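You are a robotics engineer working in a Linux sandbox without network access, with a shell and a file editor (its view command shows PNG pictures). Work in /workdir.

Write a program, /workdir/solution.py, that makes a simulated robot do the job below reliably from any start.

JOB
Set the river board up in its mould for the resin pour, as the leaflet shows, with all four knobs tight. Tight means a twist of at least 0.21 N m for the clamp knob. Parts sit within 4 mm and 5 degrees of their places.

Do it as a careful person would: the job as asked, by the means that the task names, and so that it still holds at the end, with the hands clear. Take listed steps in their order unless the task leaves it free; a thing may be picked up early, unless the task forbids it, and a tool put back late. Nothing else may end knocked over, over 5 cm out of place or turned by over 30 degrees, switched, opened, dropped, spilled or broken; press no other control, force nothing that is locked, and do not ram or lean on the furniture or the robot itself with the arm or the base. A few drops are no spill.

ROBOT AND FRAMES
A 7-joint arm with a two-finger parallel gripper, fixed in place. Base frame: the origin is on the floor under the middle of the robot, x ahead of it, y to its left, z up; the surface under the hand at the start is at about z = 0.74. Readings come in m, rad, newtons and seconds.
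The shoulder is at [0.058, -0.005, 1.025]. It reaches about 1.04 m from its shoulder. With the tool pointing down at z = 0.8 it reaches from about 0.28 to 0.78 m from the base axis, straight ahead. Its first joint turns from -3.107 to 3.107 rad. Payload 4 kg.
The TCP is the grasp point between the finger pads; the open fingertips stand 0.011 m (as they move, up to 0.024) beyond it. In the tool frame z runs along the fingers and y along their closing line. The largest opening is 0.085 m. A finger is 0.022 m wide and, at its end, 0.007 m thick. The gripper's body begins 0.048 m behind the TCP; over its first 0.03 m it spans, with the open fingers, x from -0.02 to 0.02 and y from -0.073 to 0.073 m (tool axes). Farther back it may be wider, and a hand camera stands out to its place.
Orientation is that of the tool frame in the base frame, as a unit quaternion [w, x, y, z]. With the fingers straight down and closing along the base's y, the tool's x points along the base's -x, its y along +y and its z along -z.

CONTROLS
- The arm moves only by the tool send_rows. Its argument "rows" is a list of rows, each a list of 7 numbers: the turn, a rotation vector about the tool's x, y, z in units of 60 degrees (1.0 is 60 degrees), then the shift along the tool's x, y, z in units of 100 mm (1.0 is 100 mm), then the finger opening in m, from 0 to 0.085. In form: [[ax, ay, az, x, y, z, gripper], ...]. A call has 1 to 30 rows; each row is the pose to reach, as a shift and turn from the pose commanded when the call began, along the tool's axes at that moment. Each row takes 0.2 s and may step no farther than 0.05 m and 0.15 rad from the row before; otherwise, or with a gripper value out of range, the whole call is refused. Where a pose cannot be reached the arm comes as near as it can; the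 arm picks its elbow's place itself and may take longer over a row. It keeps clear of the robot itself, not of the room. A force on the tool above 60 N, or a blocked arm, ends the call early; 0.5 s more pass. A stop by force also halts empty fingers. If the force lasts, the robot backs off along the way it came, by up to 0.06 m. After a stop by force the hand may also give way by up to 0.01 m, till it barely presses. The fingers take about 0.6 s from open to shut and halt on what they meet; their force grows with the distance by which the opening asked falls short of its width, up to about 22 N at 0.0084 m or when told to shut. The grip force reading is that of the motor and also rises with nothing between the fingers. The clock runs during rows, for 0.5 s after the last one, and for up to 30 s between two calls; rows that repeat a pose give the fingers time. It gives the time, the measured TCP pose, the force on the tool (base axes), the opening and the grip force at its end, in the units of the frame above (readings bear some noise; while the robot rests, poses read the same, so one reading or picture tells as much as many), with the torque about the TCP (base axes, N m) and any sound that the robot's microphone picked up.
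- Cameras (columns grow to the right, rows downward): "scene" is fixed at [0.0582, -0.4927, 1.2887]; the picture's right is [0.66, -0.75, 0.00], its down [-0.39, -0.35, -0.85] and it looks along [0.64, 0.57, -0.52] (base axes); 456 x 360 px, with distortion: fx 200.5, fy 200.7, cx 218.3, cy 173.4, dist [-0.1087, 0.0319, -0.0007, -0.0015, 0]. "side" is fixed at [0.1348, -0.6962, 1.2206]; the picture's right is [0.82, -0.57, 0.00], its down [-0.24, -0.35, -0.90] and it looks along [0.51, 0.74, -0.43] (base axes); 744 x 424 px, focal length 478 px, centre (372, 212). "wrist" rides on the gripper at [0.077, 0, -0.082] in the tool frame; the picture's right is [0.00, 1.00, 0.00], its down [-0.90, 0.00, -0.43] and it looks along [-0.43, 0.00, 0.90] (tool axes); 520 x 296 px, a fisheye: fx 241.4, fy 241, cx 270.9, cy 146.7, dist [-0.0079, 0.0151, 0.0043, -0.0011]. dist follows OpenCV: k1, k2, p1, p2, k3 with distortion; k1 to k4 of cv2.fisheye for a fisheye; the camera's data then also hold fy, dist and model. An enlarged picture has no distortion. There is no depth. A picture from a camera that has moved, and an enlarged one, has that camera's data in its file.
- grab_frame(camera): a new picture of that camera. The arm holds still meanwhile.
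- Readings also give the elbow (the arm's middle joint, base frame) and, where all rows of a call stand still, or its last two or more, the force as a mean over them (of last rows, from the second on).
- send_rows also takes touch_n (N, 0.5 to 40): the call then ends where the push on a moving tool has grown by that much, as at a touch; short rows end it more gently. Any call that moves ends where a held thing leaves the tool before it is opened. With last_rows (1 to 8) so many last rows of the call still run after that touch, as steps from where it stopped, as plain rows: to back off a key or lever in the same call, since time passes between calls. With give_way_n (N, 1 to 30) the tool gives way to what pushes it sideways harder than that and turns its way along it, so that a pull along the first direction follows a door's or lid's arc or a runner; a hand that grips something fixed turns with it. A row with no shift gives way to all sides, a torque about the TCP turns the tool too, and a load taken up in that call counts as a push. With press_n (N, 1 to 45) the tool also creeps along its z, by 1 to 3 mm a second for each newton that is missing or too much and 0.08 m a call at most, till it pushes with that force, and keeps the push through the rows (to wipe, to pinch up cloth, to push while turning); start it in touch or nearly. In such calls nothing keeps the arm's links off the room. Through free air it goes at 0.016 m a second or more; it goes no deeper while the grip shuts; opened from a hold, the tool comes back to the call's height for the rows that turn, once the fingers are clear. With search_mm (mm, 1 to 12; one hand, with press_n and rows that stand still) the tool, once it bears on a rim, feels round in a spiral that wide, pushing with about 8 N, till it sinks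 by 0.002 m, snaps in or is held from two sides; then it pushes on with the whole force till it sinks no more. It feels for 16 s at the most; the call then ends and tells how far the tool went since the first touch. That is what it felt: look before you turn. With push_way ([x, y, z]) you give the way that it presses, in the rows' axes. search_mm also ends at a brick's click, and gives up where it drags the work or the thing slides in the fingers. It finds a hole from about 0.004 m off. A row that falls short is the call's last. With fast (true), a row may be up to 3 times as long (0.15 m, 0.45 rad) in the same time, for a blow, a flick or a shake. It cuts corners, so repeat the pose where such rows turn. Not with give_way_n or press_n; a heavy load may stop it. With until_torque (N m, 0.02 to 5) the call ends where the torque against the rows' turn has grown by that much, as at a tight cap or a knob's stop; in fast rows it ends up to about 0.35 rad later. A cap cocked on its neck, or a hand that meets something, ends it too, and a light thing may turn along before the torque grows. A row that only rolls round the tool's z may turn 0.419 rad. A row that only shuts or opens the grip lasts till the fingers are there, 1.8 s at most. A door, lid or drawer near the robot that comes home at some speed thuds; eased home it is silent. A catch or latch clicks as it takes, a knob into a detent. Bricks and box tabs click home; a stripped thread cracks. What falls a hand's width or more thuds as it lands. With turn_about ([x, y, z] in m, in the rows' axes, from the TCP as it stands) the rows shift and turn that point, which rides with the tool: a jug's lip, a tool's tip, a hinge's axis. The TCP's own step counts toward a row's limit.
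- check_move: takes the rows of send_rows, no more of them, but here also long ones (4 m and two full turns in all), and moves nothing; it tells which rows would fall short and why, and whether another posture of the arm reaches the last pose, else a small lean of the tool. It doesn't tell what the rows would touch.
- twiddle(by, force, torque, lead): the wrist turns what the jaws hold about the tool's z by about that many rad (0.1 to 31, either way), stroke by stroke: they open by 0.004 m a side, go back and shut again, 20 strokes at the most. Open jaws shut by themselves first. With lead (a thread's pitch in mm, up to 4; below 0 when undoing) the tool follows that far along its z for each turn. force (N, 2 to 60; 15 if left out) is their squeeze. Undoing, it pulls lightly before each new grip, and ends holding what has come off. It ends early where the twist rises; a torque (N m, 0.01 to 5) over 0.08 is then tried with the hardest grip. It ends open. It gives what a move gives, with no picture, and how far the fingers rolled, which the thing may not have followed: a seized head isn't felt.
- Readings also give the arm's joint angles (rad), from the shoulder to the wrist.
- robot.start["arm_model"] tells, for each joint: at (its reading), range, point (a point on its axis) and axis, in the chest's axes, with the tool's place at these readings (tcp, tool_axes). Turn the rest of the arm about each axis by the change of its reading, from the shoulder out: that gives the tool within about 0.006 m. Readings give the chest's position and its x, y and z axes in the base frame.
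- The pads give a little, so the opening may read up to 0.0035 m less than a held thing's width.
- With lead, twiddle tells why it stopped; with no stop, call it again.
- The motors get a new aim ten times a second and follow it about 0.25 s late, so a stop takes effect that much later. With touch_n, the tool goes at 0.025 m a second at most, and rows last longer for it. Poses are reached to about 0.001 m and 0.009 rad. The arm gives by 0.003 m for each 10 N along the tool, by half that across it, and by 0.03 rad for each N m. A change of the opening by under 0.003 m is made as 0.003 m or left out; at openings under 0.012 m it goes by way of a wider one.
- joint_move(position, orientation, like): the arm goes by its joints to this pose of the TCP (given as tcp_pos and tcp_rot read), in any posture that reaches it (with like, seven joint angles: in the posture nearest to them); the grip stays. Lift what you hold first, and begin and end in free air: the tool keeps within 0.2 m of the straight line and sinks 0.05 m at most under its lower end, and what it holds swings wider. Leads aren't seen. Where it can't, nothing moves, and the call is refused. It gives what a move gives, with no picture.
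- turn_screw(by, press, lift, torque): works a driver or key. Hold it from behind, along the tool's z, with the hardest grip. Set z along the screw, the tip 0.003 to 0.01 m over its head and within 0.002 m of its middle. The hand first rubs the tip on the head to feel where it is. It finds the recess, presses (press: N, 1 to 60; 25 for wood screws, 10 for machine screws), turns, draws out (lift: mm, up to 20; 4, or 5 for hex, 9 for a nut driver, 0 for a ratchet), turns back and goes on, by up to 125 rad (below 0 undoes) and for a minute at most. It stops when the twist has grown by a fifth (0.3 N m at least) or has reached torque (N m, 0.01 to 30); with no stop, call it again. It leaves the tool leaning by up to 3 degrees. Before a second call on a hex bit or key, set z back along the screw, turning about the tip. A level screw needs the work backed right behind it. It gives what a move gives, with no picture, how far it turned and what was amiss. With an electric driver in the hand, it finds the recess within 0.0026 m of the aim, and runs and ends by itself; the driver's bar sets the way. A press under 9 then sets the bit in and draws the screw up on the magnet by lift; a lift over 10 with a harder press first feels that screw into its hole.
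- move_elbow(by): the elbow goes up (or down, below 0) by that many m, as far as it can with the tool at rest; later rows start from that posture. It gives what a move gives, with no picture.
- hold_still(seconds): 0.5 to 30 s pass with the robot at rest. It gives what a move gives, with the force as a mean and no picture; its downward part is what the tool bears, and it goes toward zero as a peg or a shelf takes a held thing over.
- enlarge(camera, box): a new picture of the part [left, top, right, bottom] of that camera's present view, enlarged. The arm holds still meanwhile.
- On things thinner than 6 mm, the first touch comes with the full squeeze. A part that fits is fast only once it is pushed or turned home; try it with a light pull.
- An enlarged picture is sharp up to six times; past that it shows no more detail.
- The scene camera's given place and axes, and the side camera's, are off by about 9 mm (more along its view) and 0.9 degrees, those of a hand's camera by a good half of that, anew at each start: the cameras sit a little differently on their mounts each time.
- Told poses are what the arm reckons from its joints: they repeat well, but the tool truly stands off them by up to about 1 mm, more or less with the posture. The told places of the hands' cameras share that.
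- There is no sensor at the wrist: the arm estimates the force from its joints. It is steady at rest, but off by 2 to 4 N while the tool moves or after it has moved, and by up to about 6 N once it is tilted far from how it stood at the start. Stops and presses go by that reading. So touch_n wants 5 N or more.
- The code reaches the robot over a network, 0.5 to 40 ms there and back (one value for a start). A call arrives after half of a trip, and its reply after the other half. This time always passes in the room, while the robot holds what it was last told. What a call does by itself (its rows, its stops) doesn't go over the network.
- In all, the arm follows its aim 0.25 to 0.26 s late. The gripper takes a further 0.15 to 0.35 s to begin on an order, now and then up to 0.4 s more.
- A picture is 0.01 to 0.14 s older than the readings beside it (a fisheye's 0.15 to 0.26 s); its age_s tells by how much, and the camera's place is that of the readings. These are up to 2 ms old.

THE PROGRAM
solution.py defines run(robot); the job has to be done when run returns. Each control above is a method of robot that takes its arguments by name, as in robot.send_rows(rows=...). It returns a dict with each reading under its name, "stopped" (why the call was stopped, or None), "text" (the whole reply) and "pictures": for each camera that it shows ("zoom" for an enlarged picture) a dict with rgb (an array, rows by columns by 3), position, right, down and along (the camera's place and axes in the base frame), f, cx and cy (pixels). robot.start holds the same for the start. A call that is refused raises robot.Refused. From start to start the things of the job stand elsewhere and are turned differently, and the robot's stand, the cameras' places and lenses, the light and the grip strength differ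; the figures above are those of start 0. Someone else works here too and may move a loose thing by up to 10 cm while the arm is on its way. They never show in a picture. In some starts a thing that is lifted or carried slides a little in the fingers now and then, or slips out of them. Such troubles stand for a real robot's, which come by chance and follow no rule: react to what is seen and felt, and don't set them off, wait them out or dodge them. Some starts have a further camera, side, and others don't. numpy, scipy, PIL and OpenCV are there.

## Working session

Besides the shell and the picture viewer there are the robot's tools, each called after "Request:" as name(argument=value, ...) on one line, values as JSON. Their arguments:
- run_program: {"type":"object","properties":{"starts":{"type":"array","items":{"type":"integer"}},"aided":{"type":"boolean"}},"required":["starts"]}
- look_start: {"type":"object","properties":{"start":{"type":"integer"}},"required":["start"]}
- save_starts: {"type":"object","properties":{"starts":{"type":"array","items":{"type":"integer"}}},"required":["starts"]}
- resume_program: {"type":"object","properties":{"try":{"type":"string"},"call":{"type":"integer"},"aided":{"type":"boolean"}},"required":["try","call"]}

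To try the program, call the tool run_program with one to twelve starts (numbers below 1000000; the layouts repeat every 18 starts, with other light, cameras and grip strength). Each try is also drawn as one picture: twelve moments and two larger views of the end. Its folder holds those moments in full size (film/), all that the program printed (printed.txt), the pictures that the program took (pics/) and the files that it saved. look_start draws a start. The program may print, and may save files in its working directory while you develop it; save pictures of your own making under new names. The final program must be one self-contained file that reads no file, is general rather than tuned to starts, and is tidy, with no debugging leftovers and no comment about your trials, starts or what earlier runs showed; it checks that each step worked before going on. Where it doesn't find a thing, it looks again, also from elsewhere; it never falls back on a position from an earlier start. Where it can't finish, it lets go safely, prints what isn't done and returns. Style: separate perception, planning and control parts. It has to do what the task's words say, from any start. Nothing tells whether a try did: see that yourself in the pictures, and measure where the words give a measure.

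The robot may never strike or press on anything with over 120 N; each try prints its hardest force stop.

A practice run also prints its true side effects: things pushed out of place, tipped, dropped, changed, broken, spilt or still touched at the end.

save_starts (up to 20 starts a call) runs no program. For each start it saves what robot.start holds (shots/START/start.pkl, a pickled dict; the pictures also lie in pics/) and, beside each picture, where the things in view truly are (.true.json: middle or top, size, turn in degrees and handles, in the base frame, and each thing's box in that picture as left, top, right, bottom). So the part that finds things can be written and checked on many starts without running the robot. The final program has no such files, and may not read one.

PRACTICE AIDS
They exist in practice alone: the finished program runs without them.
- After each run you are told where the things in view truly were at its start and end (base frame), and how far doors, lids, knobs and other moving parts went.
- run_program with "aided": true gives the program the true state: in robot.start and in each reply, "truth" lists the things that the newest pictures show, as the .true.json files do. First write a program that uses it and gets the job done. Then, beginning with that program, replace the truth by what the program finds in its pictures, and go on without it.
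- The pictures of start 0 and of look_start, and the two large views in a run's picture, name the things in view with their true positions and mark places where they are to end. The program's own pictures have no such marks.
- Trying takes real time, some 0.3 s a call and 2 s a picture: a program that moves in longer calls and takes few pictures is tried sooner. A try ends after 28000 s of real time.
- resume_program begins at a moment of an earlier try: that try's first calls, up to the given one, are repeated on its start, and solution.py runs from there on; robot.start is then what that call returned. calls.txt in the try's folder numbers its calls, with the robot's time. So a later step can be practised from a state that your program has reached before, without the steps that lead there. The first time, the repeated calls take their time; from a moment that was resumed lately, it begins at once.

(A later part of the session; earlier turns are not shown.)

```bash
cd /workdir && cat src/6_control.py
```

```text
# ======================================================================================
# Control
# ======================================================================================

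FAR_BOX, NEAR_BOX, FINGER_BOX = [140, 0, 400, 190], [110, 0, 430, 230], [130, 60, 410, 296]
SURVEY = ((-35, 0.47, 10), (-42, 0.66, 18), (-12, 0.66, 18), (18, 0.66, 18), (48, 0.66, 18), (45, 0.47, 10),
          (5, 0.47, 10))             # the camera's bearing, its distance from the robot and the tool's lean
SURVEY_HEIGHT = 0.45
HOVER = 0.083                        # how high above the base plate a part is looked at before it goes in
KNOB_GRIP = 0.0185                   # the TCP's height over the middle of a knob that is being turned
TIGHT_TWIST, FIRM_TWIST = 0.21, 0.3  # N m: what counts as tight, and what the knobs are turned to


class Setback(Exception):
    """A step didn't go as planned."""


def line(start, end, step=0.045):
    """The poses of a straight move, in rows of that length."""
    distance, angle = apart(start, end)
    count = int(max(distance / step, angle / 0.12) - 1e-6) + 1
    return [blend(start, end, (i + 1) / count) for i in range(count)]


class Arm:
    """The robot's controls in terms of poses. aim is the pose that was last commanded."""

    def __init__(self, robot):
        self.robot, self.opening, self.offsets = robot, MAX_OPENING, []
        self.read(robot.start)
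        self.aim = self.tool

    def read(self, reply):
        self.tool = pose(Rotation.from_quat(np.roll(reply["tcp_rot"], -1)).as_matrix(), reply["tcp_pos"])
        self.joints, self.width = np.array(reply["joint angles"]), reply["width"]
        self.stopped = reply.get("stopped") or ""
        return reply

    @property
    def is_flipped(self):
        """Whether the wrist has come to bend the other way than the planner reckons."""
        return self.joints[5] < 0

    def send(self, rows, **options):
        """Goes through poses that are a row apart. False if the arm was stopped or fell short."""
        for first in range(0, len(rows), 20):
            start, batch = self.aim, rows[first:first + 20]
            steps = [inverse(start) @ frame for frame in batch]
            numbers = [[*rotation_vector(step) / (60 * DEG), *step[:3, 3] * 10, self.opening] for step in steps]
            self.read(self.robot.send_rows(rows=np.array(numbers).tolist(), **options))
            self.aim = batch[-1]
            off, turned = apart(self.aim, self.tool)
            if self.stopped or off > 4 * MM or turned > 0.03:
                self.aim = self.tool
                if turned < 0.02:
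                    way = unit(batch[-1][:3, 3] - start[:3, 3])
                    near = start[:3, 3] + way * ((self.tool[:3, 3] - start[:3, 3]) @ way)
                    if np.linalg.norm(near - self.tool[:3, 3]) < 3 * MM:
                        self.aim = pose(batch[-1][:3, :3], near)
                return False
        return True

    def follow(self, path):
        """Goes along closely spaced poses in rows as long as are allowed."""
        rows = [self.aim]
        for frame, after in zip(path, path[1:] + [None]):
            if after is None or len(line(rows[-1], after)) > 1:
                rows += line(rows[-1], frame)
        return self.send(rows[1:])

    def go(self, end, step=0.045, **options):
        return self.send(line(self.aim, end, step), **options)

    def go_exactly(self, end):
        """Goes to a pose and takes out what it can of the error that the readings show."""
        if self.send(line(self.aim, end, 0.02) + [end]):
            off = np.abs(end[:3, 3] - self.tool[:3, 3]).max()
            if off > 0.8 * MM or np.abs(rotation_vector(inverse(self.tool) @ end)).max() > 0.007:
                self.aim = blend(end, self.tool, 0.6)
                self.send([end] * 2)

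    def jump(self, end, posture):
        """Goes to a pose by the joints, which also puts the arm in that posture, if the robot can do that."""
        orientation = np.roll(Rotation.from_matrix(end[:3, :3]).as_quat(), 1)
        with contextlib.suppress(self.robot.Refused):
            self.read(self.robot.joint_move(position=end[:3, 3].tolist(), orientation=orientation.tolist(),
                                            like=posture.tolist()))
            self.aim = end if apart(end, self.tool)[0] < 2 * MM else self.tool

    def raise_elbow(self):
        """The elbow drifts sideways from move to move; this brings it back up."""
        if abs(self.joints[2]) > 0.6:
            self.read(self.robot.move_elbow(by=0.2))

    def feel_in(self, force, reach):
        """Presses straight down and feels round for the way in."""
        self.send([self.aim] * 2, press_n=force, search_mm=reach, push_way=(-Z @ self.aim[:3, :3]).tolist())
        self.aim = self.tool
        if not self.stopped:             # a search that runs out leaves the arm straining sideways
            self.jump(self.tool, self.joints)

    def grip(self, opening):
        self.opening = opening
        self.send([self.aim])

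    def twiddle(self, angle, torque, lead=0):
        """Turns what is between the fingers clockwise, and leaves them open. True if it met that torque."""
        self.read(self.robot.twiddle(by=angle, force=22, torque=torque, **({"lead": lead} if lead else {})))
        self.aim, self.opening = self.tool, self.width
        return "torque asked" in self.stopped

    def picture(self, box):
        """A picture of the hand camera with the tool's pose. The camera's told pose gives that with
        less noise than the readings do, but for a fixed offset."""
        self.read(self.robot.hold_still(seconds=0.6))
        picture = self.robot.enlarge(camera="wrist", box=box)["pictures"]["zoom"]
        told = frame_of([picture[name] for name in ("right", "down", "along")], picture["position"])
        tool = told @ inverse(TOLD_MOUNT)
        self.offsets.append(carry(inverse(tool), self.tool[:3, 3]))
        return {**picture, "tool": tool @ shift(np.mean(self.offsets, 0))}


class Worker:
    """Looks at things, takes them and sets them down. held is the thing in the hand, in the tool's frame."""

    def __init__(self, robot):
        self.arm, self.scene = Arm(robot), Scene()
        self.planner, self.sight = Planner(robot.start, self.scene), self.scene.sight
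        self.gains, self.held = None, None

    # Moving about

    def bodies(self):
        return hand(max(self.arm.width, self.arm.opening)) + ([self.held] if self.held else [])

    def check_hold(self):
        if self.held and self.arm.width < 4 * MM:
            raise Setback(f"the {self.held.kind.name} slipped out of the fingers")

    def lift(self, height):
        self.arm.go(self.planner.arm.within_reach(shift(height * Z) @ self.arm.aim), touch_n=15)

    def unwind(self):
        """Lifts the hand high and brings the arm, which may have flipped its wrist, into the rest posture."""
        arm, kinematics = self.arm, self.planner.arm
        rest = kinematics.rest(arm.aim)
        self.lift(max((kinematics.stretch(rest) - kinematics.stretch(arm.aim))[2], 0.05))
        first, last = arm.joints, kinematics.solve(rest)[0]
        postures = np.linspace(first, last, int(np.abs(last - first)[:6].max() / 0.7) + 2)[1:]
        frames = [kinematics.forward(joints)[0] for joints in postures]
        obstacles = self.planner.obstacles()
        if all(obstacles.clearance(self.bodies(), frame, 0.05) >= 0.05 for frame in frames):
            for frame, joints in zip(frames, postures):
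                arm.jump(frame, joints)

    def travel(self, end):
        """Goes to a pose; failing that, it tries from higher up and then from the rest posture."""
        arm, planner, obstacles = self.arm, self.planner, self.planner.obstacles()
        if not self.held:
            arm.raise_elbow()
        for attempt in range(3):
            if attempt == 2 or arm.is_flipped:
                self.unwind()
            elif attempt:
                self.lift(0.05)
            trip = arm.aim, arm.joints[6], end, self.bodies(), obstacles
            path = planner.route(*trip) or planner.detour(*trip)
            arrived = path and arm.follow(path)
            self.check_hold()
            if arrived and (attempt or not arm.is_flipped):
                return
        raise Setback("the arm couldn't get there")

    # Looking

    def view(self, box=NEAR_BOX):
        return View(self.arm.picture(box), self.arm.width, self.gains)

    def look_at(self, target, distance, sides=(0,), heading=0, slant=10):
        """Views of a place from above, shifted sideways by each of sides."""
        tools = self.planner.viewpoints(target, distance, sides, heading, slant, self.bodies())
        if tools is None:
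            raise Setback("there is no way to look at that place")
        views = []
        for tool in tools:
            self.travel(tool)
            views.append(self.view(FAR_BOX))
        return views

    def survey(self, turn=0):
        """Views of the whole table, taken from a ring of places that is turned by that many degrees."""
        pictures = []
        for bearing, distance, lean in SURVEY:
            ahead = spin((bearing + turn) * DEG * Z, self.planner.arm.shoulder * (1, 1, 0))
            tool = (ahead @ shift((distance, 0, TABLE_HEIGHT + SURVEY_HEIGHT)) @ DOWN @ spin(lean * DEG * Y)
                    @ shift(-TOLD_MOUNT[:3, 3]))
            self.travel(tool)
            pictures.append(self.arm.picture(FAR_BOX))
        self.gains = white_balance(pictures)
        return [View(picture, self.arm.width, self.gains) for picture in pictures]

    def explore(self):
        """Finds the base, calibrates the camera on it, and finds everything else."""
        scene = self.scene
        self.unwind()
        for turn in (0, 10, -10):
            views = self.survey(turn)
            scene.base, self.sight.mount = None, TOLD_MOUNT
            scene.search_fixtures(views)
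            if scene.base:
                base_view, = self.look_at(scene.base.position, 0.33)
                ahead = unit(self.arm.aim[:3, 0] * (1, 1, 0))
                self.travel(shift(scene.base.position + 0.07 * ahead + 0.12 * Z) @ align(X, ahead) @ DOWN)
                scene.base = self.sight.calibrate(scene.base, base_view, self.view(FINGER_BOX))
                if scene.base.quality > DOUBTFUL:
                    break
        else:
            raise Setback("the mould's base wasn't found")
        if scene.base.pose[:2, 1].sum() < 0:
            scene.base.pose = scene.base.pose @ HALF_TURN["z"]
        scene.search_fixtures(views)
        return views

    def inspect(self, thing, heading=0):
        """Measures a loose part from close by, and its neighbours with it."""
        distance, slant = 0.2 + 0.75 * thing.shape.radius, 36 if thing.is_on_end else 10
        views = self.look_at(thing.position, distance, (-0.04, 0.04), heading, slant)
        self.scene.review(views, thing)
        return views

    def look_at_mould(self, heading=0):
        return self.look_at(self.scene.base.position + 0.03 * Z, 0.29, (-0.04, 0.04), heading)

    # Handling

    def pick(self, thing, pickup, views):
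        arm, back = self.arm, shift(-STANDOFF * Z)
        arm.grip(pickup.opening)
        self.travel(thing.pose @ pickup.tool @ back)
        view, others = self.view(), self.scene.things(thing)
        doubt = (1.5 * MM, 1.5 * MM, 0.7 * MM, 0.005, 0.005, 0.01)
        close = self.sight.refine(thing.kind, thing.pose, [view], others, doubt)
        if close.quality < PLAUSIBLE or apart(close.pose, thing.pose)[0] > 4 * MM:
            raise Setback(f"the {thing.kind.name} isn't where it was")
        thing.pose = self.sight.refine(thing.kind, close.pose, views + [view], others, doubt).pose
        tool = thing.pose @ pickup.tool
        arm.go(tool @ shift(-(pickup.grasp.bite + 0.008) * Z), 0.02)
        if not arm.go(tool, 0.004, touch_n=8) and apart(arm.tool, tool)[0] > 3 * MM:
            raise Setback(f"the fingers met something on their way to the {thing.kind.name}")
        arm.grip(0)
        if abs(arm.width + 1.5 * MM - pickup.grasp.width) > 5 * MM:
            raise Setback(f"the fingers didn't close on the {thing.kind.name}")
        self.scene.loose.remove(thing)
        miss = inverse(arm.tool) @ tool          # the pads take out all of it but for what lies in their plane
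        miss = spin(rotation_vector(miss) * Y, miss[:3, 3] * (1, 0, 1))
        self.held = Thing(thing.shape, miss @ inverse(pickup.grasp.tool), thing.kind)
        bottom = thing.bottom
        rise = max(self.planner.obstacles().top_near(thing, 4 * MM), self.sight.table + 0.035, bottom) + 0.025 - bottom
        if self.scene.is_over_mould(thing.pose):
            self.pull(rise)
        else:
            arm.go(self.planner.arm.within_reach(shift(rise * Z) @ arm.aim), 0.012)
        self.check_hold()

    def pull(self, height):
        """Draws the held part out of the mould. If it sticks, it is put back before the mould comes along."""
        start = self.arm.aim
        end = self.planner.arm.within_reach(shift(height * Z) @ start)
        if not any(self.arm.go(end, 4 * MM, touch_n=7) for _ in range(2)):
            self.check_hold()
            self.arm.go(start, 2 * MM, touch_n=15)
            self.leave_jammed()

    def leave_jammed(self):
        """Lets go of a part that has jammed in its guides, and presses on its high end to free it."""
        arm, part = self.arm, self.release(min(self.arm.width + 8 * MM, MAX_OPENING))
        part.quality = PLAUSIBLE
        self.scene.loose.append(part)
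        tool = max(self.planner.touches(part, self.planner.obstacles(part)),
                   key=lambda tool: round(tool[2, 3], 3), default=None)
        if tool is not None:
            arm.grip(0)
            self.travel(shift(0.03 * Z) @ tool)
            arm.go(shift(-HOVER * Z) @ tool, 3 * MM, touch_n=20)
            part.pose = levelled(part.pose)
            part.pose[2, 3] += carry(arm.tool, fingertip(0) * Z)[2] - part.top
            self.lift(STANDOFF)
        raise Setback(f"the {part.kind.name} jammed")

    def drag(self, thing, plan):
        """Slides a thing along with the shut fingers pressing on its top."""
        arm = self.arm
        arm.grip(0)
        self.travel(shift(STANDOFF * Z) @ plan.tool)
        arm.go(shift(8 * MM * Z) @ plan.tool, 0.02)
        arm.go(shift(-6 * MM * Z) @ plan.tool, 2 * MM, touch_n=6)
        arm.send([arm.aim] * 2 + line(arm.aim, shift(plan.stroke) @ arm.aim, 7 * MM), press_n=8)
        thing.pose = shift((arm.tool - plan.tool)[:3, 3] * (1, 1, 0)) @ thing.pose
        arm.aim = arm.tool
        self.lift(STANDOFF)

    def measure_held(self, view, is_clear=False):
        held = self.sight.in_hand(self.held, view, is_clear)
        self.check_hold()
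        self.held = held if held.quality > PLAUSIBLE else replace(self.held, quality=0)

    def tool_for(self, goal):
        """The tool's pose that brings the held thing to a goal, or to its like that needs the least turn."""
        kind, now = self.held.kind, self.arm.aim @ self.held.pose
        if kind.is_round and abs(goal[2, 2]) > 0.9:
            goal = pose(levelled(now)[:3, :3], goal[:3, 3])
        return goal @ inverse(self.held.pose)

    def lower(self, tool, entry):
        """Feels its way down to a pose, slowly where the part enters and where it lands.
        Returns how far above that pose it was stopped."""
        heights = [entry + 4 * MM, entry - 4 * MM, 3 * MM, -6 * MM] if entry > 8 * MM else [entry + 4 * MM, -6 * MM]
        marks = [shift(height * Z) @ tool for height in heights]
        self.arm.go_exactly(marks[0])
        self.check_hold()
        rows = [row for start, end, step in zip(marks, marks[1:], (2 * MM, 5 * MM, 2 * MM))
                for row in line(start, end, step)]
        self.arm.send(rows, touch_n=10)
        self.check_hold()
        return self.arm.tool[2, 3] - tool[2, 3]

    def release(self, opening):
        """Lets go and backs off. Returns the thing as it was left."""
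        thing, self.held = self.held.moved(self.arm.tool), None
        self.arm.grip(opening)
        self.arm.go(self.arm.aim @ shift(-STANDOFF * Z), 0.015)
        return thing

    def set_down(self, goal, opening):
        """Leaves the held thing at a free place."""
        self.travel(shift(0.03 * Z) @ goal @ inverse(self.held.pose))
        self.measure_held(self.view(), is_clear=True)
        self.lower(self.tool_for(goal), 4 * MM)
        thing = self.release(opening)
        self.scene.loose.append(thing)
        return thing

    def put_aside(self):
        """Sets the held thing down at a free place, the way up that it is."""
        thing = self.held.moved(self.arm.aim)
        spare = self.planner.spare_place(thing, inverse(self.held.pose), self.arm.width)
        if spare is None:
            raise Setback(f"there is no free place for the {thing.kind.name}")
        self.set_down(*spare)

    def let_go(self):
        """Lowers the held thing onto whatever is under it and leaves it there."""
        bottom = self.held.moved(self.arm.aim).bottom
        self.arm.go(shift((self.sight.table - bottom - 5 * MM) * Z) @ self.arm.aim, 5 * MM, touch_n=8)
        self.scene.loose.append(self.release(min(self.arm.width + 0.01, MAX_OPENING)))

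    def work_in(self, goal, force):
        """Feels the held part into its guides. Returns how far its high end then stands above its goal."""
        self.arm.feel_in(force, 3)
        self.measure_held(self.view())
        return self.held.moved(self.arm.tool).top - Body(self.held.shape, goal).top

    def straighten(self, at_top):
        """Levels the held part where it is: at the height of its middle, or else of its high end."""
        part = self.held.moved(self.arm.aim)
        level = Body(part.shape, levelled(part.pose))
        foot = part.position - part.shape.size[2] / 2 * part.pose[:3, 2] * np.sign(part.pose[2, 2])
        level.pose[:2, 3] = foot[:2]
        level.pose[2, 3] += at_top * (part.top - level.top)
        self.arm.go(level.pose @ inverse(self.held.pose), 2 * MM, touch_n=12)

    def seat(self, slot, goal):
        """Lowers the held part into its guides. True once it is down; otherwise it is left level, to be drawn out.
        One that binds with both ends in would take its guides along if it were drawn out, so it has to go on."""
        down, entered = np.clip(slot.entry / 3, 2.5 * MM, 0.01), (slot.entry - 3 * MM) * (not slot.kind.is_round)
        if self.lower(self.tool_for(goal), slot.entry) < 2.5 * MM:
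            return True
        proud = self.work_in(goal, 10)
        if down < proud < entered:
            self.straighten(at_top=False)
            proud = self.work_in(goal, 15)
            if down < proud < entered - 2 * MM and self.held.quality > GOOD:
                self.leave_jammed()
        if proud > down:
            self.straighten(at_top=True)
        return proud <= down

    def insert(self, slot, transfer):
        """Brings the held part into its slot, up to where its stroke begins."""
        arm, scene, within_reach = self.arm, self.scene, self.planner.arm.within_reach
        like, hover, seen = inverse(scene.entry(slot)) @ transfer.goal, shift(hover_height(slot) * Z), 0
        for _ in range(4):
            start, tool = arm.aim, scene.entry(slot) @ like @ inverse(self.held.pose)
            side = np.copysign(1, tool[:3, 1] @ (scene.base.position - scene.entry(slot)[:3, 3])) * tool[:3, 1]
            self.travel(within_reach(shift(0.03 * side + 0.012 * Z) @ hover @ tool))
            view = self.view()
            self.measure_held(view)
            before, seen = seen, scene.measure_guides(slot, [view], [self.held.moved(view.tool)])
            if np.any(seen < before - 0.35):
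                arm.go(start)
                self.let_go()
                raise Setback(f"the {slot.kind.name} has taken another part along")
            goal = scene.entry(slot) @ like
            if not self.planner.allows(self.tool_for(goal), arm.width):
                raise Setback(f"the {slot.kind.name} has shifted too far in the fingers")
            above = within_reach(hover @ self.tool_for(goal))
            arm.go(above)
            if self.seat(slot, goal):
                return
            self.pull(above[2, 3] - arm.aim[2, 3])
        raise Setback(f"the {slot.kind.name} didn't go in")

    def push_home(self, slot, slab):
        """Pushes a slab against its wall with the shut fingers in its middle notch."""
        side = np.sign(slot.stroke[1])
        floor = (PALE_NOTCH_FLOORS if slab.kind is PALE_SLAB else DARK_NOTCH_FLOORS)[1]
        notch = levelled(slab.pose) @ shift((0, side * (SLAB_BACK - floor - 15) * MM, 3 * MM + fingertip(0)))
        tool = min((notch @ spin(yaw * DEG * Z) @ DOWN for yaw in (90, -90)),
                   key=lambda tool: abs(self.planner.arm.solve(tool)[0][6]))
        self.arm.grip(0)
        self.travel(shift(0.04 * Z) @ tool)
        self.arm.go_exactly(shift(0.012 * Z) @ tool)
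        if self.arm.go(tool, 2 * MM, touch_n=8):
            way = side * self.scene.base.pose[:3, 1]
            gap = (self.scene.goal(slot)[:3, 3] - slab.position) @ way
            self.arm.go(shift((gap + 6.5 * MM) * way) @ tool, 2 * MM, touch_n=8)
            self.arm.go(shift(-3 * MM * way) @ self.arm.aim)
        self.arm.go(shift(0.05 * Z) @ self.arm.aim)

    def screw_down(self, slot, knob):
        """Runs a knob that sits on its stud down the thread and tightens it. True if it then
        holds against the twist that counts as tight."""
        arm, kinematics, place = self.arm, self.planner.arm, self.scene.goal(slot)[:3, 3]
        lean = kinematics.lean_to_reach(shift(place + (KNOB_GRIP + THREAD_LENGTH * MM) * Z) @ DOWN)
        options = [shift(place) @ lean @ spin(yaw * DEG * Z, KNOB_GRIP * Z) @ DOWN for yaw in range(0, 360, 30)]
        seated = min(options, key=lambda tool: abs(kinematics.solve(tool)[0][6]))
        start = shift(np.clip(knob.position[2] - place[2], 0, THREAD_LENGTH * MM) * Z) @ seated
        arm.grip(knob.shape.size[0] + 0.012)
        self.travel(kinematics.within_reach(shift(0.03 * Z) @ start))
        arm.go_exactly(start)
        for _ in range(6):
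            turns = ((arm.tool[2, 3] - seated[2, 3]) / MM + 3) / THREAD_PITCH
            if turns < 0.2 or arm.twiddle(min(turns * 2 * np.pi, 31), FIRM_TWIST, THREAD_PITCH):
                break
        arm.twiddle(1.2, 1.3 * FIRM_TWIST)
        tight = arm.twiddle(1, 1.1 * TIGHT_TWIST)
        arm.go(kinematics.within_reach(shift(STANDOFF * Z) @ arm.aim), 0.015)
        return tight


def hover_height(slot):
    """How far above where it is set down a part passes over the studs."""
    return HOVER - Body(slot.kind.shape, slot.pose).bottom
```

```bash
cd /workdir && cat src/4_sight.py
```

```text
PLAUSIBLE, DOUBTFUL, GOOD = 0.35, 0.45, 0.6      # qualities of a match
TABLE_HEIGHT, TRAY_HEIGHT = 0.74, 0.008
WORK_AREA = ((0.12, -0.65), (0.98, 0.92))


@dataclass(eq=False)
class Thing(Body):
    """A body of some kind, with the quality (0 to 1) of the match that gave its pose."""
    kind: Kind
    quality: float = 0
    setbacks: int = 0            # how often it couldn't be taken

    @property
    def is_on_end(self):
        return self.top - self.bottom > 0.06

    def overlaps(self, other, depth=4 * MM):
        if np.linalg.norm(self.position - other.position) > self.shape.radius + other.shape.radius:
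            return False
        middles = carry(self.pose, self.shape.face_points - depth * self.shape.face_normals)
        return (other.distance(middles, 0) < 0).mean() > 0.1


def distinct(found, others, least=PLAUSIBLE):
    """The finds of at least that quality that overlap neither a better one nor one of the others, best first."""
    chosen = []
    for thing in sorted(found, key=lambda thing: -thing.quality):
        if thing.quality > least and not any(thing.overlaps(other) for other in others + chosen):
            chosen.append(thing)
    return chosen


def resting(kind, up, support):
    """The pose at x = y = 0 of a thing that lies on a level support with that direction up."""
    frame = align(up, Z)
    frame[2, 3] = support - carry(frame, kind.shape.corners)[:, 2].min()
    return frame


class Plan:
    """How a resting thing looks from straight above, at the height that holds most of its outline."""

    def __init__(self, kind, up):
        shape, frame = kind.shape, resting(kind, up, 0)
        facing = shape.edge_faces @ up > 0.02
        drawn = (facing[:, 0] != facing[:, 1]) | (shape.is_mark & facing[:, 0])
        points, ways = carry(frame, shape.edge_points[drawn]), shape.edge_ways[drawn] @ frame[:3, :3].T
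        heights = np.sort(points[:, 2])
        crowd = (np.abs(heights - heights[:, None]) < 4 * MM).sum(1)
        self.level = heights[np.argmax(crowd > 0.9 * crowd.max())]
        near = (np.abs(points[:, 2] - self.level) < 16 * MM) & (np.abs(ways[:, 2]) < 0.7)
        self.edges = points[near] @ (1, 1j, 0)
        self.slants = np.exp(2j * np.angle(ways[near] @ (1, 1j, 0)))
        faces = carry(frame, shape.face_points[shape.face_normals @ up > 0.3])
        self.inside = faces[np.abs(faces[:, 2] - self.level) < 16 * MM] @ (1, 1j, 0)
        around = np.concatenate([self.edges + side * 6 * MM * np.sqrt(-self.slants) for side in (1, -1)])
        self.outside = around[np.abs(around[:, None] - faces @ (1, 1j, 0)).min(1) > 5.5 * MM]
        self.cell = max(2 * MM, shape.radius / 55)
        repeats = any(np.allclose(turn[:3, :3] @ up, up) and np.trace(turn) < 0.01 for turn in kind.same)
        span = np.pi if repeats or kind is LONG_WALL else 2 * np.pi
        count = 1 if kind.is_round and abs(up[2]) > 0.9 else int(span * shape.radius / (2 * self.cell)) + 1
        self.yaws = np.arange(count) * span / count

    def spectra(self, yaw, size):
        """The Fourier transforms of its edge and colour masks when it is turned by yaw."""
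        masks = np.zeros((3, *size), np.float32)
        slants = self.slants * np.exp(2j * yaw) / len(self.edges)
        for layer, points, values in ((0, self.edges, slants.real), (1, self.edges, slants.imag),
                                      (2, self.inside, 0.8 / len(self.inside)),
                                      (2, self.outside, -0.3 / len(self.outside))):
            cells = -points * np.exp(1j * yaw) / self.cell
            np.add.at(masks[layer], (np.round(cells.real).astype(int), np.round(cells.imag).astype(int)), values)
        return fft.rfft2(masks)


class Sight:
    """Finds things in views and measures their poses in the robot's base frame."""

    def __init__(self, table):
        self.mount = TOLD_MOUNT
        self.table = table
        self.top = np.float32([(0, -1), (1.2, -1), (1.2, 1), (0, 1)])      # the outline of the table's top
        self.plans = {}

    def camera(self, view):
        return view.tool @ self.mount

    def sighting(self, view, body, others):
        """The view, the body's shape, and what may hide the body, in the camera's frame."""
        back, eye = inverse(self.camera(view)), self.camera(view)[:3, 3]
        way, length = unit(body.position - eye), np.linalg.norm(body.position - eye)
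        hiders = [part.moved(inverse(self.mount)) for part in gripper(view.opening)]
        for other in others:
            nearest = eye + way * np.clip((other.position - eye) @ way, 0, length)
            if other is not body and np.linalg.norm(other.position - nearest) < other.shape.radius + body.shape.radius:
                hiders.append(other.moved(back))
        return view, body.shape, hiders

    def outline(self, view, body, others):
        return Outline(view, body.moved(inverse(self.camera(view))), self.sighting(view, body, others)[2], 2)

    def best_outline(self, views, body, others):
        return max((self.outline(view, body, others) for view in views), key=lambda outline: outline.share)

    def best_views(self, body, views, others, count=1):
        """The views that show the body best."""
        worth = [self.outline(view, body, others).share ** 2 / np.linalg.norm(body.position - self.camera(view)[:3, 3])
                 for view in views]
        return [views[i] for i in np.argsort(worth)[::-1][:count] if worth[i] > 0]

    def colour_match(self, view, thing, hiders):
        shape, body = thing.shape, thing.moved(inverse(self.camera(view)))
        rays = unit(inverse(body.pose)[:3, 3] - shape.face_points)
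        chosen = np.flatnonzero((rays * shape.face_normals).sum(1) > 0.3)
        chosen = chosen[::len(chosen) // 150 + 1]
        chosen = chosen[in_sight(view, carry(body.pose, shape.face_points[chosen]), [body, *hiders])]
        if not len(chosen):
            return 0
        pixels = view.project(carry(body.pose, shape.face_points[chosen]))
        return likeness(sample(view.image, pixels[None])[0], shape.face_colours[chosen]).mean()

    def refine(self, kind, guess, views, others, doubt, axes=np.eye(3), shown=0.15):
        """Fits a thing to the views. doubt: how far off the guess may be, along and about the axes.
        shown: how much of its outline one of the views should show."""
        body = Body(kind.shape, guess)
        sightings = [self.sighting(view, body, others) for view in views]
        backs = [inverse(self.camera(view)) for view in views]
        scale = max(view.focal / np.linalg.norm(carry(back, body.position)) for view, back in zip(views, backs))
        span = np.clip(2 * scale * np.hypot(max(doubt[:3]), 0.5 * max(doubt[3:]) * kind.shape.radius), 3, 40)
        step, outlines = match_edges(sightings, lambda x: [back @ nudge(guess, x, axes) for back in backs], doubt, span)
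        thing = Thing(kind.shape, nudge(guess, step, axes), kind)
        shares = np.array([outline.share for outline in outlines])
        edges = shares @ [outline.score() for outline in outlines] / max(shares.sum(), 0.01)
        colour = self.colour_match(views[shares.argmax()], thing, sightings[shares.argmax()][2])
        thing.quality = edges * min(1, 0.3 + 1.4 * colour) * min(1, shares.max() / shown) ** 2
        return thing

    def levels_under(self, body, others):
        """The heights of the table and of the other things' tops beneath a body, the likeliest first."""
        points = np.vstack([body.cloud()[::7], np.tile(body.position, (len(body.shape.cloud) // 7, 1))])
        heights = np.full(len(points), self.table)
        for other in others:
            top = other.position[2] if other.kind is BASE else other.top
            if other.kind is not LEAFLET:
                over = other.distance(points * (1, 1, 0) + (0, 0, top - MM), 0) < 0
                heights[over] = np.maximum(heights[over], top)
        levels, counts = np.unique(heights.round(3), return_counts=True)
        return levels[np.argsort(-counts)[:2]]

    def is_borne(self, body, others, play=5 * MM):
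        """Whether a body rests on the table, or on a tray or another thing."""
        cloud = body.cloud()
        height = cloud[:, 2].min() - self.table
        if height < -play or cv2.pointPolygonTest(self.top, body.position[:2].tolist(), True) < -3 * MM:
            return False
        below = cloud[::3] - play * Z
        return height < TRAY_HEIGHT + play or any(other.distance(below, 0).min() < 0 for other in others)

    def settle(self, kind, guess, views, others, off=4 * MM, thorough=False):
        """Fits a thing that lies about near the guess. It counts as level unless a tilt fits clearly better."""
        def best_of(starts, doubt, own_axes=False):
            fits = [self.refine(kind, start, views, others, doubt, start[:3, :3] if own_axes else np.eye(3), 0.6)
                    for start in starts]
            for thing in fits:
                if kind in KIT and thing.quality > PLAUSIBLE:
                    is_sunk = any(thing.overlaps(other) for other in others if other.kind in TRAYS)
                    thing.quality *= (0.8 if is_sunk else 1) * (1 if self.is_borne(thing, others) else 0.5)
            return max(fits, key=lambda thing: thing.quality)

        up = max(kind.rests + (X, -X), key=lambda rest: guess[2, :3] @ rest) if kind in KIT else kind.rests[0]
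        if kind.is_round and abs(guess[2, 2]) < 0.7:
            up = unit(guess[2, :3] * (1, 1, 0))
        level = align(guess[:3, :3] @ up, Z) @ pose(guess[:3, :3])
        height = resting(kind, up, 0)[2, 3]
        supports = self.levels_under(Body(kind.shape, guess), others) if kind in KIT else [guess[2, 3] - height]
        lookalikes = [HALF_TURN["z"]] if kind is LONG_WALL else [spin(np.pi * up)] if kind is KNOB else []
        starts = [shift((*guess[:2, 3], support + height)) @ level @ turn
                  for support in supports for turn in (np.eye(4), *lookalikes)]
        swing = 0.2 if kind.is_round else 1.5 * off / kind.shape.radius
        flat = best_of(starts, (off, off, 0.5 * MM if kind in KIT else off, 0.002, 0.002, swing))
        if kind not in KIT or (len(supports) == 1 and flat.quality > GOOD and not thorough):
            return flat
        starts = [flat.pose, guess]
        if kind.is_round:
            tilts = ((25, 60), (55, 45), (90, 30), (120, 60)) if thorough else ((25, 90),)
            starts += [spin(tilt * DEG * spin(way * DEG * Z)[:3, 0], flat.position)
                       for tilt, step in tilts for way in range(0, 360, step)]
        elif thorough and flat.quality < GOOD:
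            starts += [flat.pose @ spin(roll * DEG * X) for roll in (-25, -12, 12, 25)]
            starts += [shift(0.01 * Z) @ flat.pose @ spin(side * 0.015 / kind.shape.radius * Y) for side in (-1, 1)]
        pitch = 0.2 if kind.is_round else 5 * MM / kind.shape.radius
        tilted = best_of(starts, (off, off, off, 0.2 if kind.is_round else 0.1, pitch, pitch), own_axes=True)
        return tilted if tilted.quality > flat.quality + 0.08 else flat

    def ground_map(self, views, grid, colour):
        """Edge directions and the likeness of a colour at the points of a level grid."""
        total, weight = np.zeros((3, *grid.shape[:2]), np.float32), np.full(grid.shape[:2], 1e-9, np.float32)
        for view in views:
            points = carry(inverse(self.camera(view)), grid).astype(np.float32)
            pixels = view.project(points)
            fingers = np.zeros(view.image.shape[:2], np.float32)
            for part in gripper(view.opening):
                hull = cv2.convexHull(view.project(carry(inverse(self.mount), part.corners())).astype(np.int32))
                cv2.fillConvexPoly(fingers, hull, 1)
            seen = ndimage.binary_erosion(view.shows(points) & (sample(fingers, pixels) == 0), iterations=2)
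            image = sample(view.image, pixels)
            dy, dx = (cv2.Scharr(image, cv2.CV_32F, *order) / 32 for order in ((1, 0), (0, 1)))
            across = np.stack([(dy ** 2 - dx ** 2).sum(2), -2 * (dx * dy).sum(2)])
            power = np.hypot(*across) + 1e-6
            strength = clarity(np.sqrt(power) / (cv2.blur(image.mean(2), (3, 3)) + 20) / 2)
            trust = seen / (points ** 2).sum(2) ** 2
            total += trust * np.concatenate([across / power * strength, likeness(image, colour)[None]])
            weight += trust
        return total / weight

    def find_top(self, views):
        """Takes the largest stretch of wood at the table's height for the table's top, which is a rectangle."""
        xs, ys = np.arange(0, 1.2, 0.005), np.arange(-1, 1, 0.005)
        grid = np.stack(np.broadcast_arrays(xs[:, None], ys, self.table), -1)
        wood = ndimage.binary_opening(self.ground_map(views, grid, PALE_WOOD)[2] > 0.2, iterations=2)
        labels, _ = ndimage.label(ndimage.binary_dilation(wood, iterations=10))
        if wood.sum() > 4000:
            largest = wood & (labels == np.bincount(labels[wood]).argmax())
            self.top = cv2.boxPoints(cv2.minAreaRect(grid[largest][:, :2].astype(np.float32)))

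    def candidates(self, kind, up, views, area, support):
        """The poses within an area (low and high corner) where the thing's plan matches, best first."""
        plan = self.plans.get((kind, tuple(up))) or self.plans.setdefault((kind, tuple(up)), Plan(kind, up))
        low = np.array(area[0]) - kind.shape.radius
        size = [fft.next_fast_len(int(n), True) for n in (np.array(area[1]) + kind.shape.radius - low) / plan.cell]
        xs, ys = (start + np.arange(n) * plan.cell for start, n in zip(low, size))
        grid = np.stack(np.broadcast_arrays(xs[:, None], ys, support + plan.level), -1)
        ground = fft.rfft2(self.ground_map(views, grid, kind.shape.colour).astype(np.float32))
        best, yaws = np.zeros(size), np.zeros(size)
        for yaw in plan.yaws:
            match = fft.irfft2((ground * plan.spectra(yaw, size)).sum(0), size)
            yaws[match > best] = yaw
            best = np.maximum(best, match)
        peaks = [(i, j) for i, j in np.argwhere((best == ndimage.maximum_filter(best, 9)) & (best > 0.4))
                 if cv2.pointPolygonTest(self.top, (xs[i], ys[j]), True) > -3 * MM]
        return [shift((xs[i], ys[j], 0)) @ spin(yaws[i, j] * Z) @ resting(kind, up, support)
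                for i, j in sorted(peaks, key=lambda peak: -best[peak])[:60]]

    def search(self, kind, views, area, others, count, supports=(4 * MM,), shunned=()):
        """Up to count things of a kind, apart from the others and from the shunned finds, best first."""
        found, taken = [], [thing for thing in (*others, *shunned) if thing.kind not in TRAYS]

        def fits(guesses, thorough=False):
            for guess in guesses:
                body = Thing(kind.shape, guess, kind)
                known = [thing for thing in others + found if thing.kind in KIT and thing.quality > GOOD]
                if self.is_borne(body, others, 0.012) and not any(body.overlaps(other) for other in known):
< truncated lines 255-270 >
...  return distinct(found, taken)[:count]

    def search_fixture(self, kinds, count, support, views, others):
        """Large things on the table that come in these kinds. Their edges are faint or partly
        covered, so a poor match will do."""
        found = []
        for guess in self.candidates(kinds[0], kinds[0].rests[0], views, WORK_AREA, self.table + support)[:count + 3]:
            seeing = self.best_views(Body(kinds[0].shape, guess), views, others, 4)
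            for kind, off in itertools.product(kinds if seeing else (), (4 * MM, 12 * MM)):
                rough = self.refine(kind, guess, seeing, others, (off, off, 1e-6, 1e-6, 1e-6, 4 * off))
                found.append(self.refine(kind, rough.pose, seeing, others, (3 * MM, 3 * MM, 1e-6, 1e-6, 1e-6, 0.01)))
        return distinct(found, others, PLAUSIBLE / 2)[:count]

    def calibrate(self, base, base_view, finger_view):
        """Measures where the camera sits on the hand, from the fingers and from the level base."""
        pads, backs = gripper(finger_view.opening)[:2], gripper(finger_view.opening)[2:]

        def finger_sightings():
            return [(finger_view, pad.shape, [part.moved(inverse(self.mount)) for part in backs]) for pad in pads]

        def finger_poses(step):
            return [inverse(nudge(self.mount, step)) @ pad.pose for pad in pads]

        def all_poses(step):
            return finger_poses(step[:6]) + [inverse(base_view.tool @ nudge(self.mount, step[:6]))
                                             @ nudge(base.pose, step[6:])]

        def finger_fit(depth):
            self.mount = TOLD_MOUNT @ shift(depth * MM * Z)
            for off, span in ((6 * MM, 45), (3 * MM, 12)):
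                step, outlines = match_edges(finger_sightings(), finger_poses, [off] * 3 + [0.004] * 3, span)
                self.mount = nudge(self.mount, step)
            return min(outline.score() for outline in outlines), self.mount

        self.mount = max(map(finger_fit, (0, 12, -12)), key=lambda fit: fit[0])[1]
        base = self.refine(BASE, base.pose, [base_view], [], [6 * MM] * 3 + [0.012, 0.012, 0.02])
        base.pose = levelled(base.pose)
        for span in (10, 3):
            doubt = [2 * MM] * 3 + [0.01] * 3 + [4 * MM] * 3 + [1e-6, 1e-6, 0.01]
            sightings = finger_sightings() + [self.sighting(base_view, base, [])]
            step, outlines = match_edges(sightings, all_poses, doubt, span)
            self.mount, base.pose = nudge(self.mount, step[:6]), nudge(base.pose, step[6:])
        self.table = base.bottom
        base.quality = min(outline.score() for outline in outlines)
        return base

    def in_hand(self, held, view, is_clear):
        """Fits a held thing (tool frame), which may have slid or swung between the pads. If it is clear of
        other parts, whose edges would mislead, it is also tried far along its length and cocked."""
        grip = shift((fingertip(view.opening) - 8 * MM) * Z)

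        def fit(slide, turn, doubt):
            guess = view.tool @ grip @ spin(turn * DEG, np.multiply(slide, MM)) @ inverse(grip) @ held.pose
            return self.refine(held.kind, guess, [view], [], doubt, view.tool[:3, :3])

        def fits(slides, swings):
            doubt = (2 * MM, 0.7 * MM, 3 * MM, 0.005, 0.04, 0.012)
            return [fit(slide, swing * Y, doubt) for swing in swings for slide in slides]

        def merit(thing, caution=1):
            return thing.quality - caution * np.dot(apart(thing.pose, view.tool @ held.pose), (8, 0.3))

        best = fit((0, 0, 0), 0 * Y, (0.4 * MM, 0.5 * MM, 0.7 * MM, 0.003, 0.004, 0.012))
        if best.quality < 0.8:
            slid = max(fits(((0, 0, 0), (0, 0, 7), (8, 0, 3), (-8, 0, 3)), (0, 7, -7, 15, -15, 25, -25)), key=merit)
            ray = unit(best.position - self.camera(view)[:3, 3])      # one view tells little about a shift along it
            if merit(slid) > best.quality + 0.08 + min(40 * abs((slid.position - best.position) @ ray), 0.17):
                best = slid
        if best.quality < 0.55:
            others = fits(np.outer((7, 14, 21, 28), -view.tool[2, :3]), (0, 10, -10, 20, -20, 35, -35))
            if is_clear and not held.kind.is_round:
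                others += fits(np.outer(np.linspace(-0.5, 0.5, 12) * held.shape.radius / MM, held.pose[:3, 0]), (0,))
                others += [fit((0, 0, 2), cock * X, [2 * MM] * 3 + [0.04] * 3) for cock in (5, -5, 10, -10, 15, -15)]
            best = max((thing for thing in others if thing.quality > max(best.quality + 0.15, 0.55)),
                       key=lambda thing: merit(thing, 0.5), default=best)
        return Thing(held.shape, inverse(view.tool) @ best.pose, held.kind, best.quality)


class Scene:
    """What is known of the things on the table. The mould's base is fixed; rejected holds the finds
    that turned out to be false or of no use, so that a search doesn't bring them up again."""

    def __init__(self):
        self.sight = Sight(TABLE_HEIGHT)
        self.base = None
        self.fixtures, self.loose, self.rejected, self.placed = [], [], [], {}

    def things(self, without=None):
        every = [self.base, *self.fixtures, *self.loose, *self.placed.values()]
        return [thing for thing in every if thing is not None and thing is not without]

    def loose_of(self, kind):
        return [thing for thing in self.loose if thing.kind is kind]

    def empty_slots(self):
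        return [slot for slot in itertools.chain(*STEPS.values()) if slot not in self.placed]

    def missing(self, kind):
        return kind.count - sum(thing.kind is kind for thing in self.things())

    def reject(self, thing):
        if thing in self.loose:
            self.loose.remove(thing)
        self.rejected.append(thing)

    def readmit(self):
        """Forgets what was rejected, and takes the better finds back where a part is still missing."""
        for thing in distinct(self.rejected, [*self.loose, *self.placed.values()], DOUBTFUL):
            if self.missing(thing.kind) > 0:
                self.loose.append(replace(thing, setbacks=0))
        self.rejected = []

    def is_over_mould(self, frame):
        return self.base.shape.solids[0].outline_distance((inverse(self.base.pose) @ frame)[None, :3, 3])[0] < 0

    def search_fixtures(self, views):
        """Finds the table's top, the base, the leaflet and the trays."""
        self.sight.find_top(views)
        self.fixtures = []
        if self.base is None:
            self.base = next(iter(self.sight.search(BASE, views, WORK_AREA, [], 1, (0,))), None)
        for kinds, count, support in (([LEAFLET], 1, 4 * MM), (TRAYS, 2, 0)):
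            self.fixtures += self.sight.search_fixture(kinds, count, support, views, self.things())

    def search_parts(self, views, area=WORK_AREA, kinds=KIT, supports=(4 * MM,), least=PLAUSIBLE):
        """Finds the parts that aren't accounted for."""
        for kind in kinds:
            if self.missing(kind) > 0:
                shunned = [thing for thing in self.rejected if thing.kind is kind]
                found = self.sight.search(kind, views, area, self.things(), self.missing(kind), supports, shunned)
                self.loose += [thing for thing in found if thing.quality > least]

    def search_near(self, position, kind, views):
        """Looks for a part that was moved or dropped, also on top of other things."""
        area = (position[:2] - 0.18, position[:2] + 0.18)
        self.search_parts(views, area, [kind], np.array([4, 22, 42, 60]) * MM, DOUBTFUL)

    def review(self, views, wanted=None):
        """Measures the wanted part anew and checks that the other loose parts in view are where they were."""
        gone = []
        for thing in list(self.loose):
            others = self.things(thing)
            best = self.sight.best_outline(views, thing, others)
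            if thing is wanted or (best.share > 0.5 and best.score() < GOOD):
                found = self.sight.settle(thing.kind, thing.pose, views, others, thorough=thing is wanted)
                thing.pose, thing.quality = found.pose, found.quality
                if thing.quality < (DOUBTFUL / 2 if thing.is_on_end else DOUBTFUL):      # end-on, little of it shows
                    self.loose.remove(thing)
                    gone.append(thing)
        for thing in gone:
            self.search_near(thing.position, thing.kind, views)

    def measure_guides(self, slot, views, held=()):
        """Measures anew the base with its studs, and the parts that guide another into its slot.
        Returns how well each of them matched."""
        qualities = []
        for thing in [self.base, *(self.placed[guide] for guide in dict.fromkeys(self.guides(slot)))]:
            doubt = (0.7 * MM, 0.7 * MM, 0.1 * MM, 1e-6, 1e-6, 0.003)
            found = self.sight.refine(thing.kind, thing.pose, views, [*self.things(thing), *held], doubt)
            qualities.append(found.quality)
            if found.quality > DOUBTFUL:
                thing.pose = found.pose
        return np.array(qualities)

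    def follow_base(self, views):
        """Finds the base again where it has been pushed; the parts on it have gone along."""
        fits = [self.sight.refine(BASE, self.base.pose, views, self.things(self.base), (off, off, 1e-6, 1e-6, 1e-6, 8 * off))
                for off in (MM, 4 * MM, 12 * MM)]
        found = max(fits, key=lambda thing: thing.quality)
        if found.quality > max(fits[0].quality + 0.1, PLAUSIBLE):
            step = found.pose @ inverse(self.base.pose)
            for thing in (self.base, *self.placed.values()):
                thing.pose = step @ thing.pose

    def guides(self, slot):
        """The filled slot that guides each end of a part."""
        options = [other for other in self.placed if other.kind in slot.guides]
        return [min(options, key=lambda other: Body(other.kind.shape, other.pose).distance(end[None], 1)[0])
                for end in ends_of(slot)] if options else []

    def goal(self, slot):
        """Where a part belongs, going by the base and by the parts that guide its ends.
        Nothing confines a pad, so it goes midway between the two."""
        goal, guides = self.base.pose @ slot.pose, self.guides(slot)
        if not guides:
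            return goal
        first, last = (carry(self.placed[guide].pose @ inverse(guide.pose), end) * (1, 1, 0)
                       for guide, end in zip(guides, ends_of(slot)))
        turn = align(goal[:3, 0], unit(last - first))[:3, :3]
        guided = pose(turn @ goal[:3, :3], (first + last) / 2 + goal[2, 3] * Z)
        return blend(goal, guided, 0.5) if slot.kind is PAD else guided

    def entry(self, slot, share=1):
        """Where a part is set down: short of its place by the stroke that follows, or by a share of it."""
        return shift(-share * self.base.pose[:3, :3] @ slot.stroke) @ self.goal(slot)

    def find_at(self, slot, views):
        """The best match of a slot's part at its place, or else somewhere along its stroke."""
        others = self.things(self.placed.get(slot))
        tilt = 0.002 if slot.kind is PAD else min(0.5 * MM / slot.kind.shape.radius, 0.015)
        best = None
        for share, off in itertools.product((0, 0.35, 0.7, 1) if slot.stroke.any() else (0,), (1.5 * MM, 4 * MM)):
            doubt = (off, off, off / 2, tilt, tilt, 10 * off)
            thing = self.sight.refine(slot.kind, self.entry(slot, share), views, others, doubt)
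            if best is None or thing.quality > best.quality + 0.05:
                best = thing
        return best

    def in_slot(self, slot, thing):
        """Of the poses in which a part looks as it does, the one that is turned least from the slot's."""
        place = self.base.pose @ slot.pose
        return min((thing.pose @ turn for turn in slot.kind.same), key=lambda like: apart(like, place)[1])

    def shortfall(self, slot, thing):
        """How much of its stroke a part that lies in a slot still has to go; None if it doesn't lie in it."""
        like = inverse(self.base.pose) @ self.in_slot(slot, thing)
        place = blend(slot.pose, inverse(self.base.pose) @ self.goal(slot), 0.5)
        turned = np.arccos(min(like[2, 2], 1)) if slot.kind.is_round else apart(like, place)[1]
        miss, way = (place - like)[:3, 3], unit(slot.stroke)
        miss[2] = min(miss[2], 0)                # it can't be lower than its place
        ahead = np.clip(miss @ way, 0, slot.stroke @ way + 3 * MM)
        x, y, z = miss - ahead * way
        is_in_line = max(np.hypot(x, y), abs(z)) < 3 * MM and turned < 4 * DEG
        return ahead if is_in_line and thing.quality > PLAUSIBLE else None

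    def audit(self, views):
        """Checks the whole mould. A part that has been shifted counts as loose again, and one that
        had been lost sight of may turn out to be in its place."""
        self.follow_base(views)
        for slot in self.empty_slots():
            found = self.missing(slot.kind) > 0 and self.find_at(slot, views)
            if found and found.quality > GOOD and self.is_home(slot, found):
                self.claim(slot, found)
        gone = []
        for slot, part in self.placed.items():
            best = self.sight.best_outline(views, part, self.things(part))
            if part.kind is not KNOB and best.share > 0.5 and best.score() < GOOD:
                found = self.find_at(slot, views)
                if self.is_home(slot, found):
                    self.claim(slot, found)
                elif part.kind is PAD or not 0.2 < found.quality <= PLAUSIBLE:      # in between, it is in doubt
                    gone.append(slot)
        for part in [self.placed.pop(slot) for slot in gone]:
            self.search_near(part.position, part.kind, views)

    def strays(self):
        """The loose parts on the mould that are in the way of the next step, the topmost first.
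        A slab can't go back in while there are keys, so these then count as loose too."""
        kind = self.empty_slots()[0].kind
        if kind in SLABS and self.loose_of(kind):
            self.loose += [self.placed.pop(slot) for slot in STEPS["keys"] if slot in self.placed]
        found = [thing for thing in self.loose
                 if self.is_over_mould(thing.pose) and thing.quality > DOUBTFUL and thing.setbacks < 3]
        return [] if [thing.kind for thing in found] == [kind] else sorted(found, key=lambda thing: -thing.top)

    def is_home(self, slot, thing):
        shortfall = self.shortfall(slot, thing)
        return shortfall is not None and shortfall < 2.5 * MM

    def claim(self, slot, thing):
        """Records a part as placed."""
        like = self.in_slot(slot, thing)
        like[2, 3] = self.goal(slot)[2, 3]
        self.placed[slot] = replace(thing, pose=levelled(like))


def ends_of(slot):
    return carry(slot.pose, np.outer((-0.5, 0.5), X) * slot.kind.shape.size[0])
```

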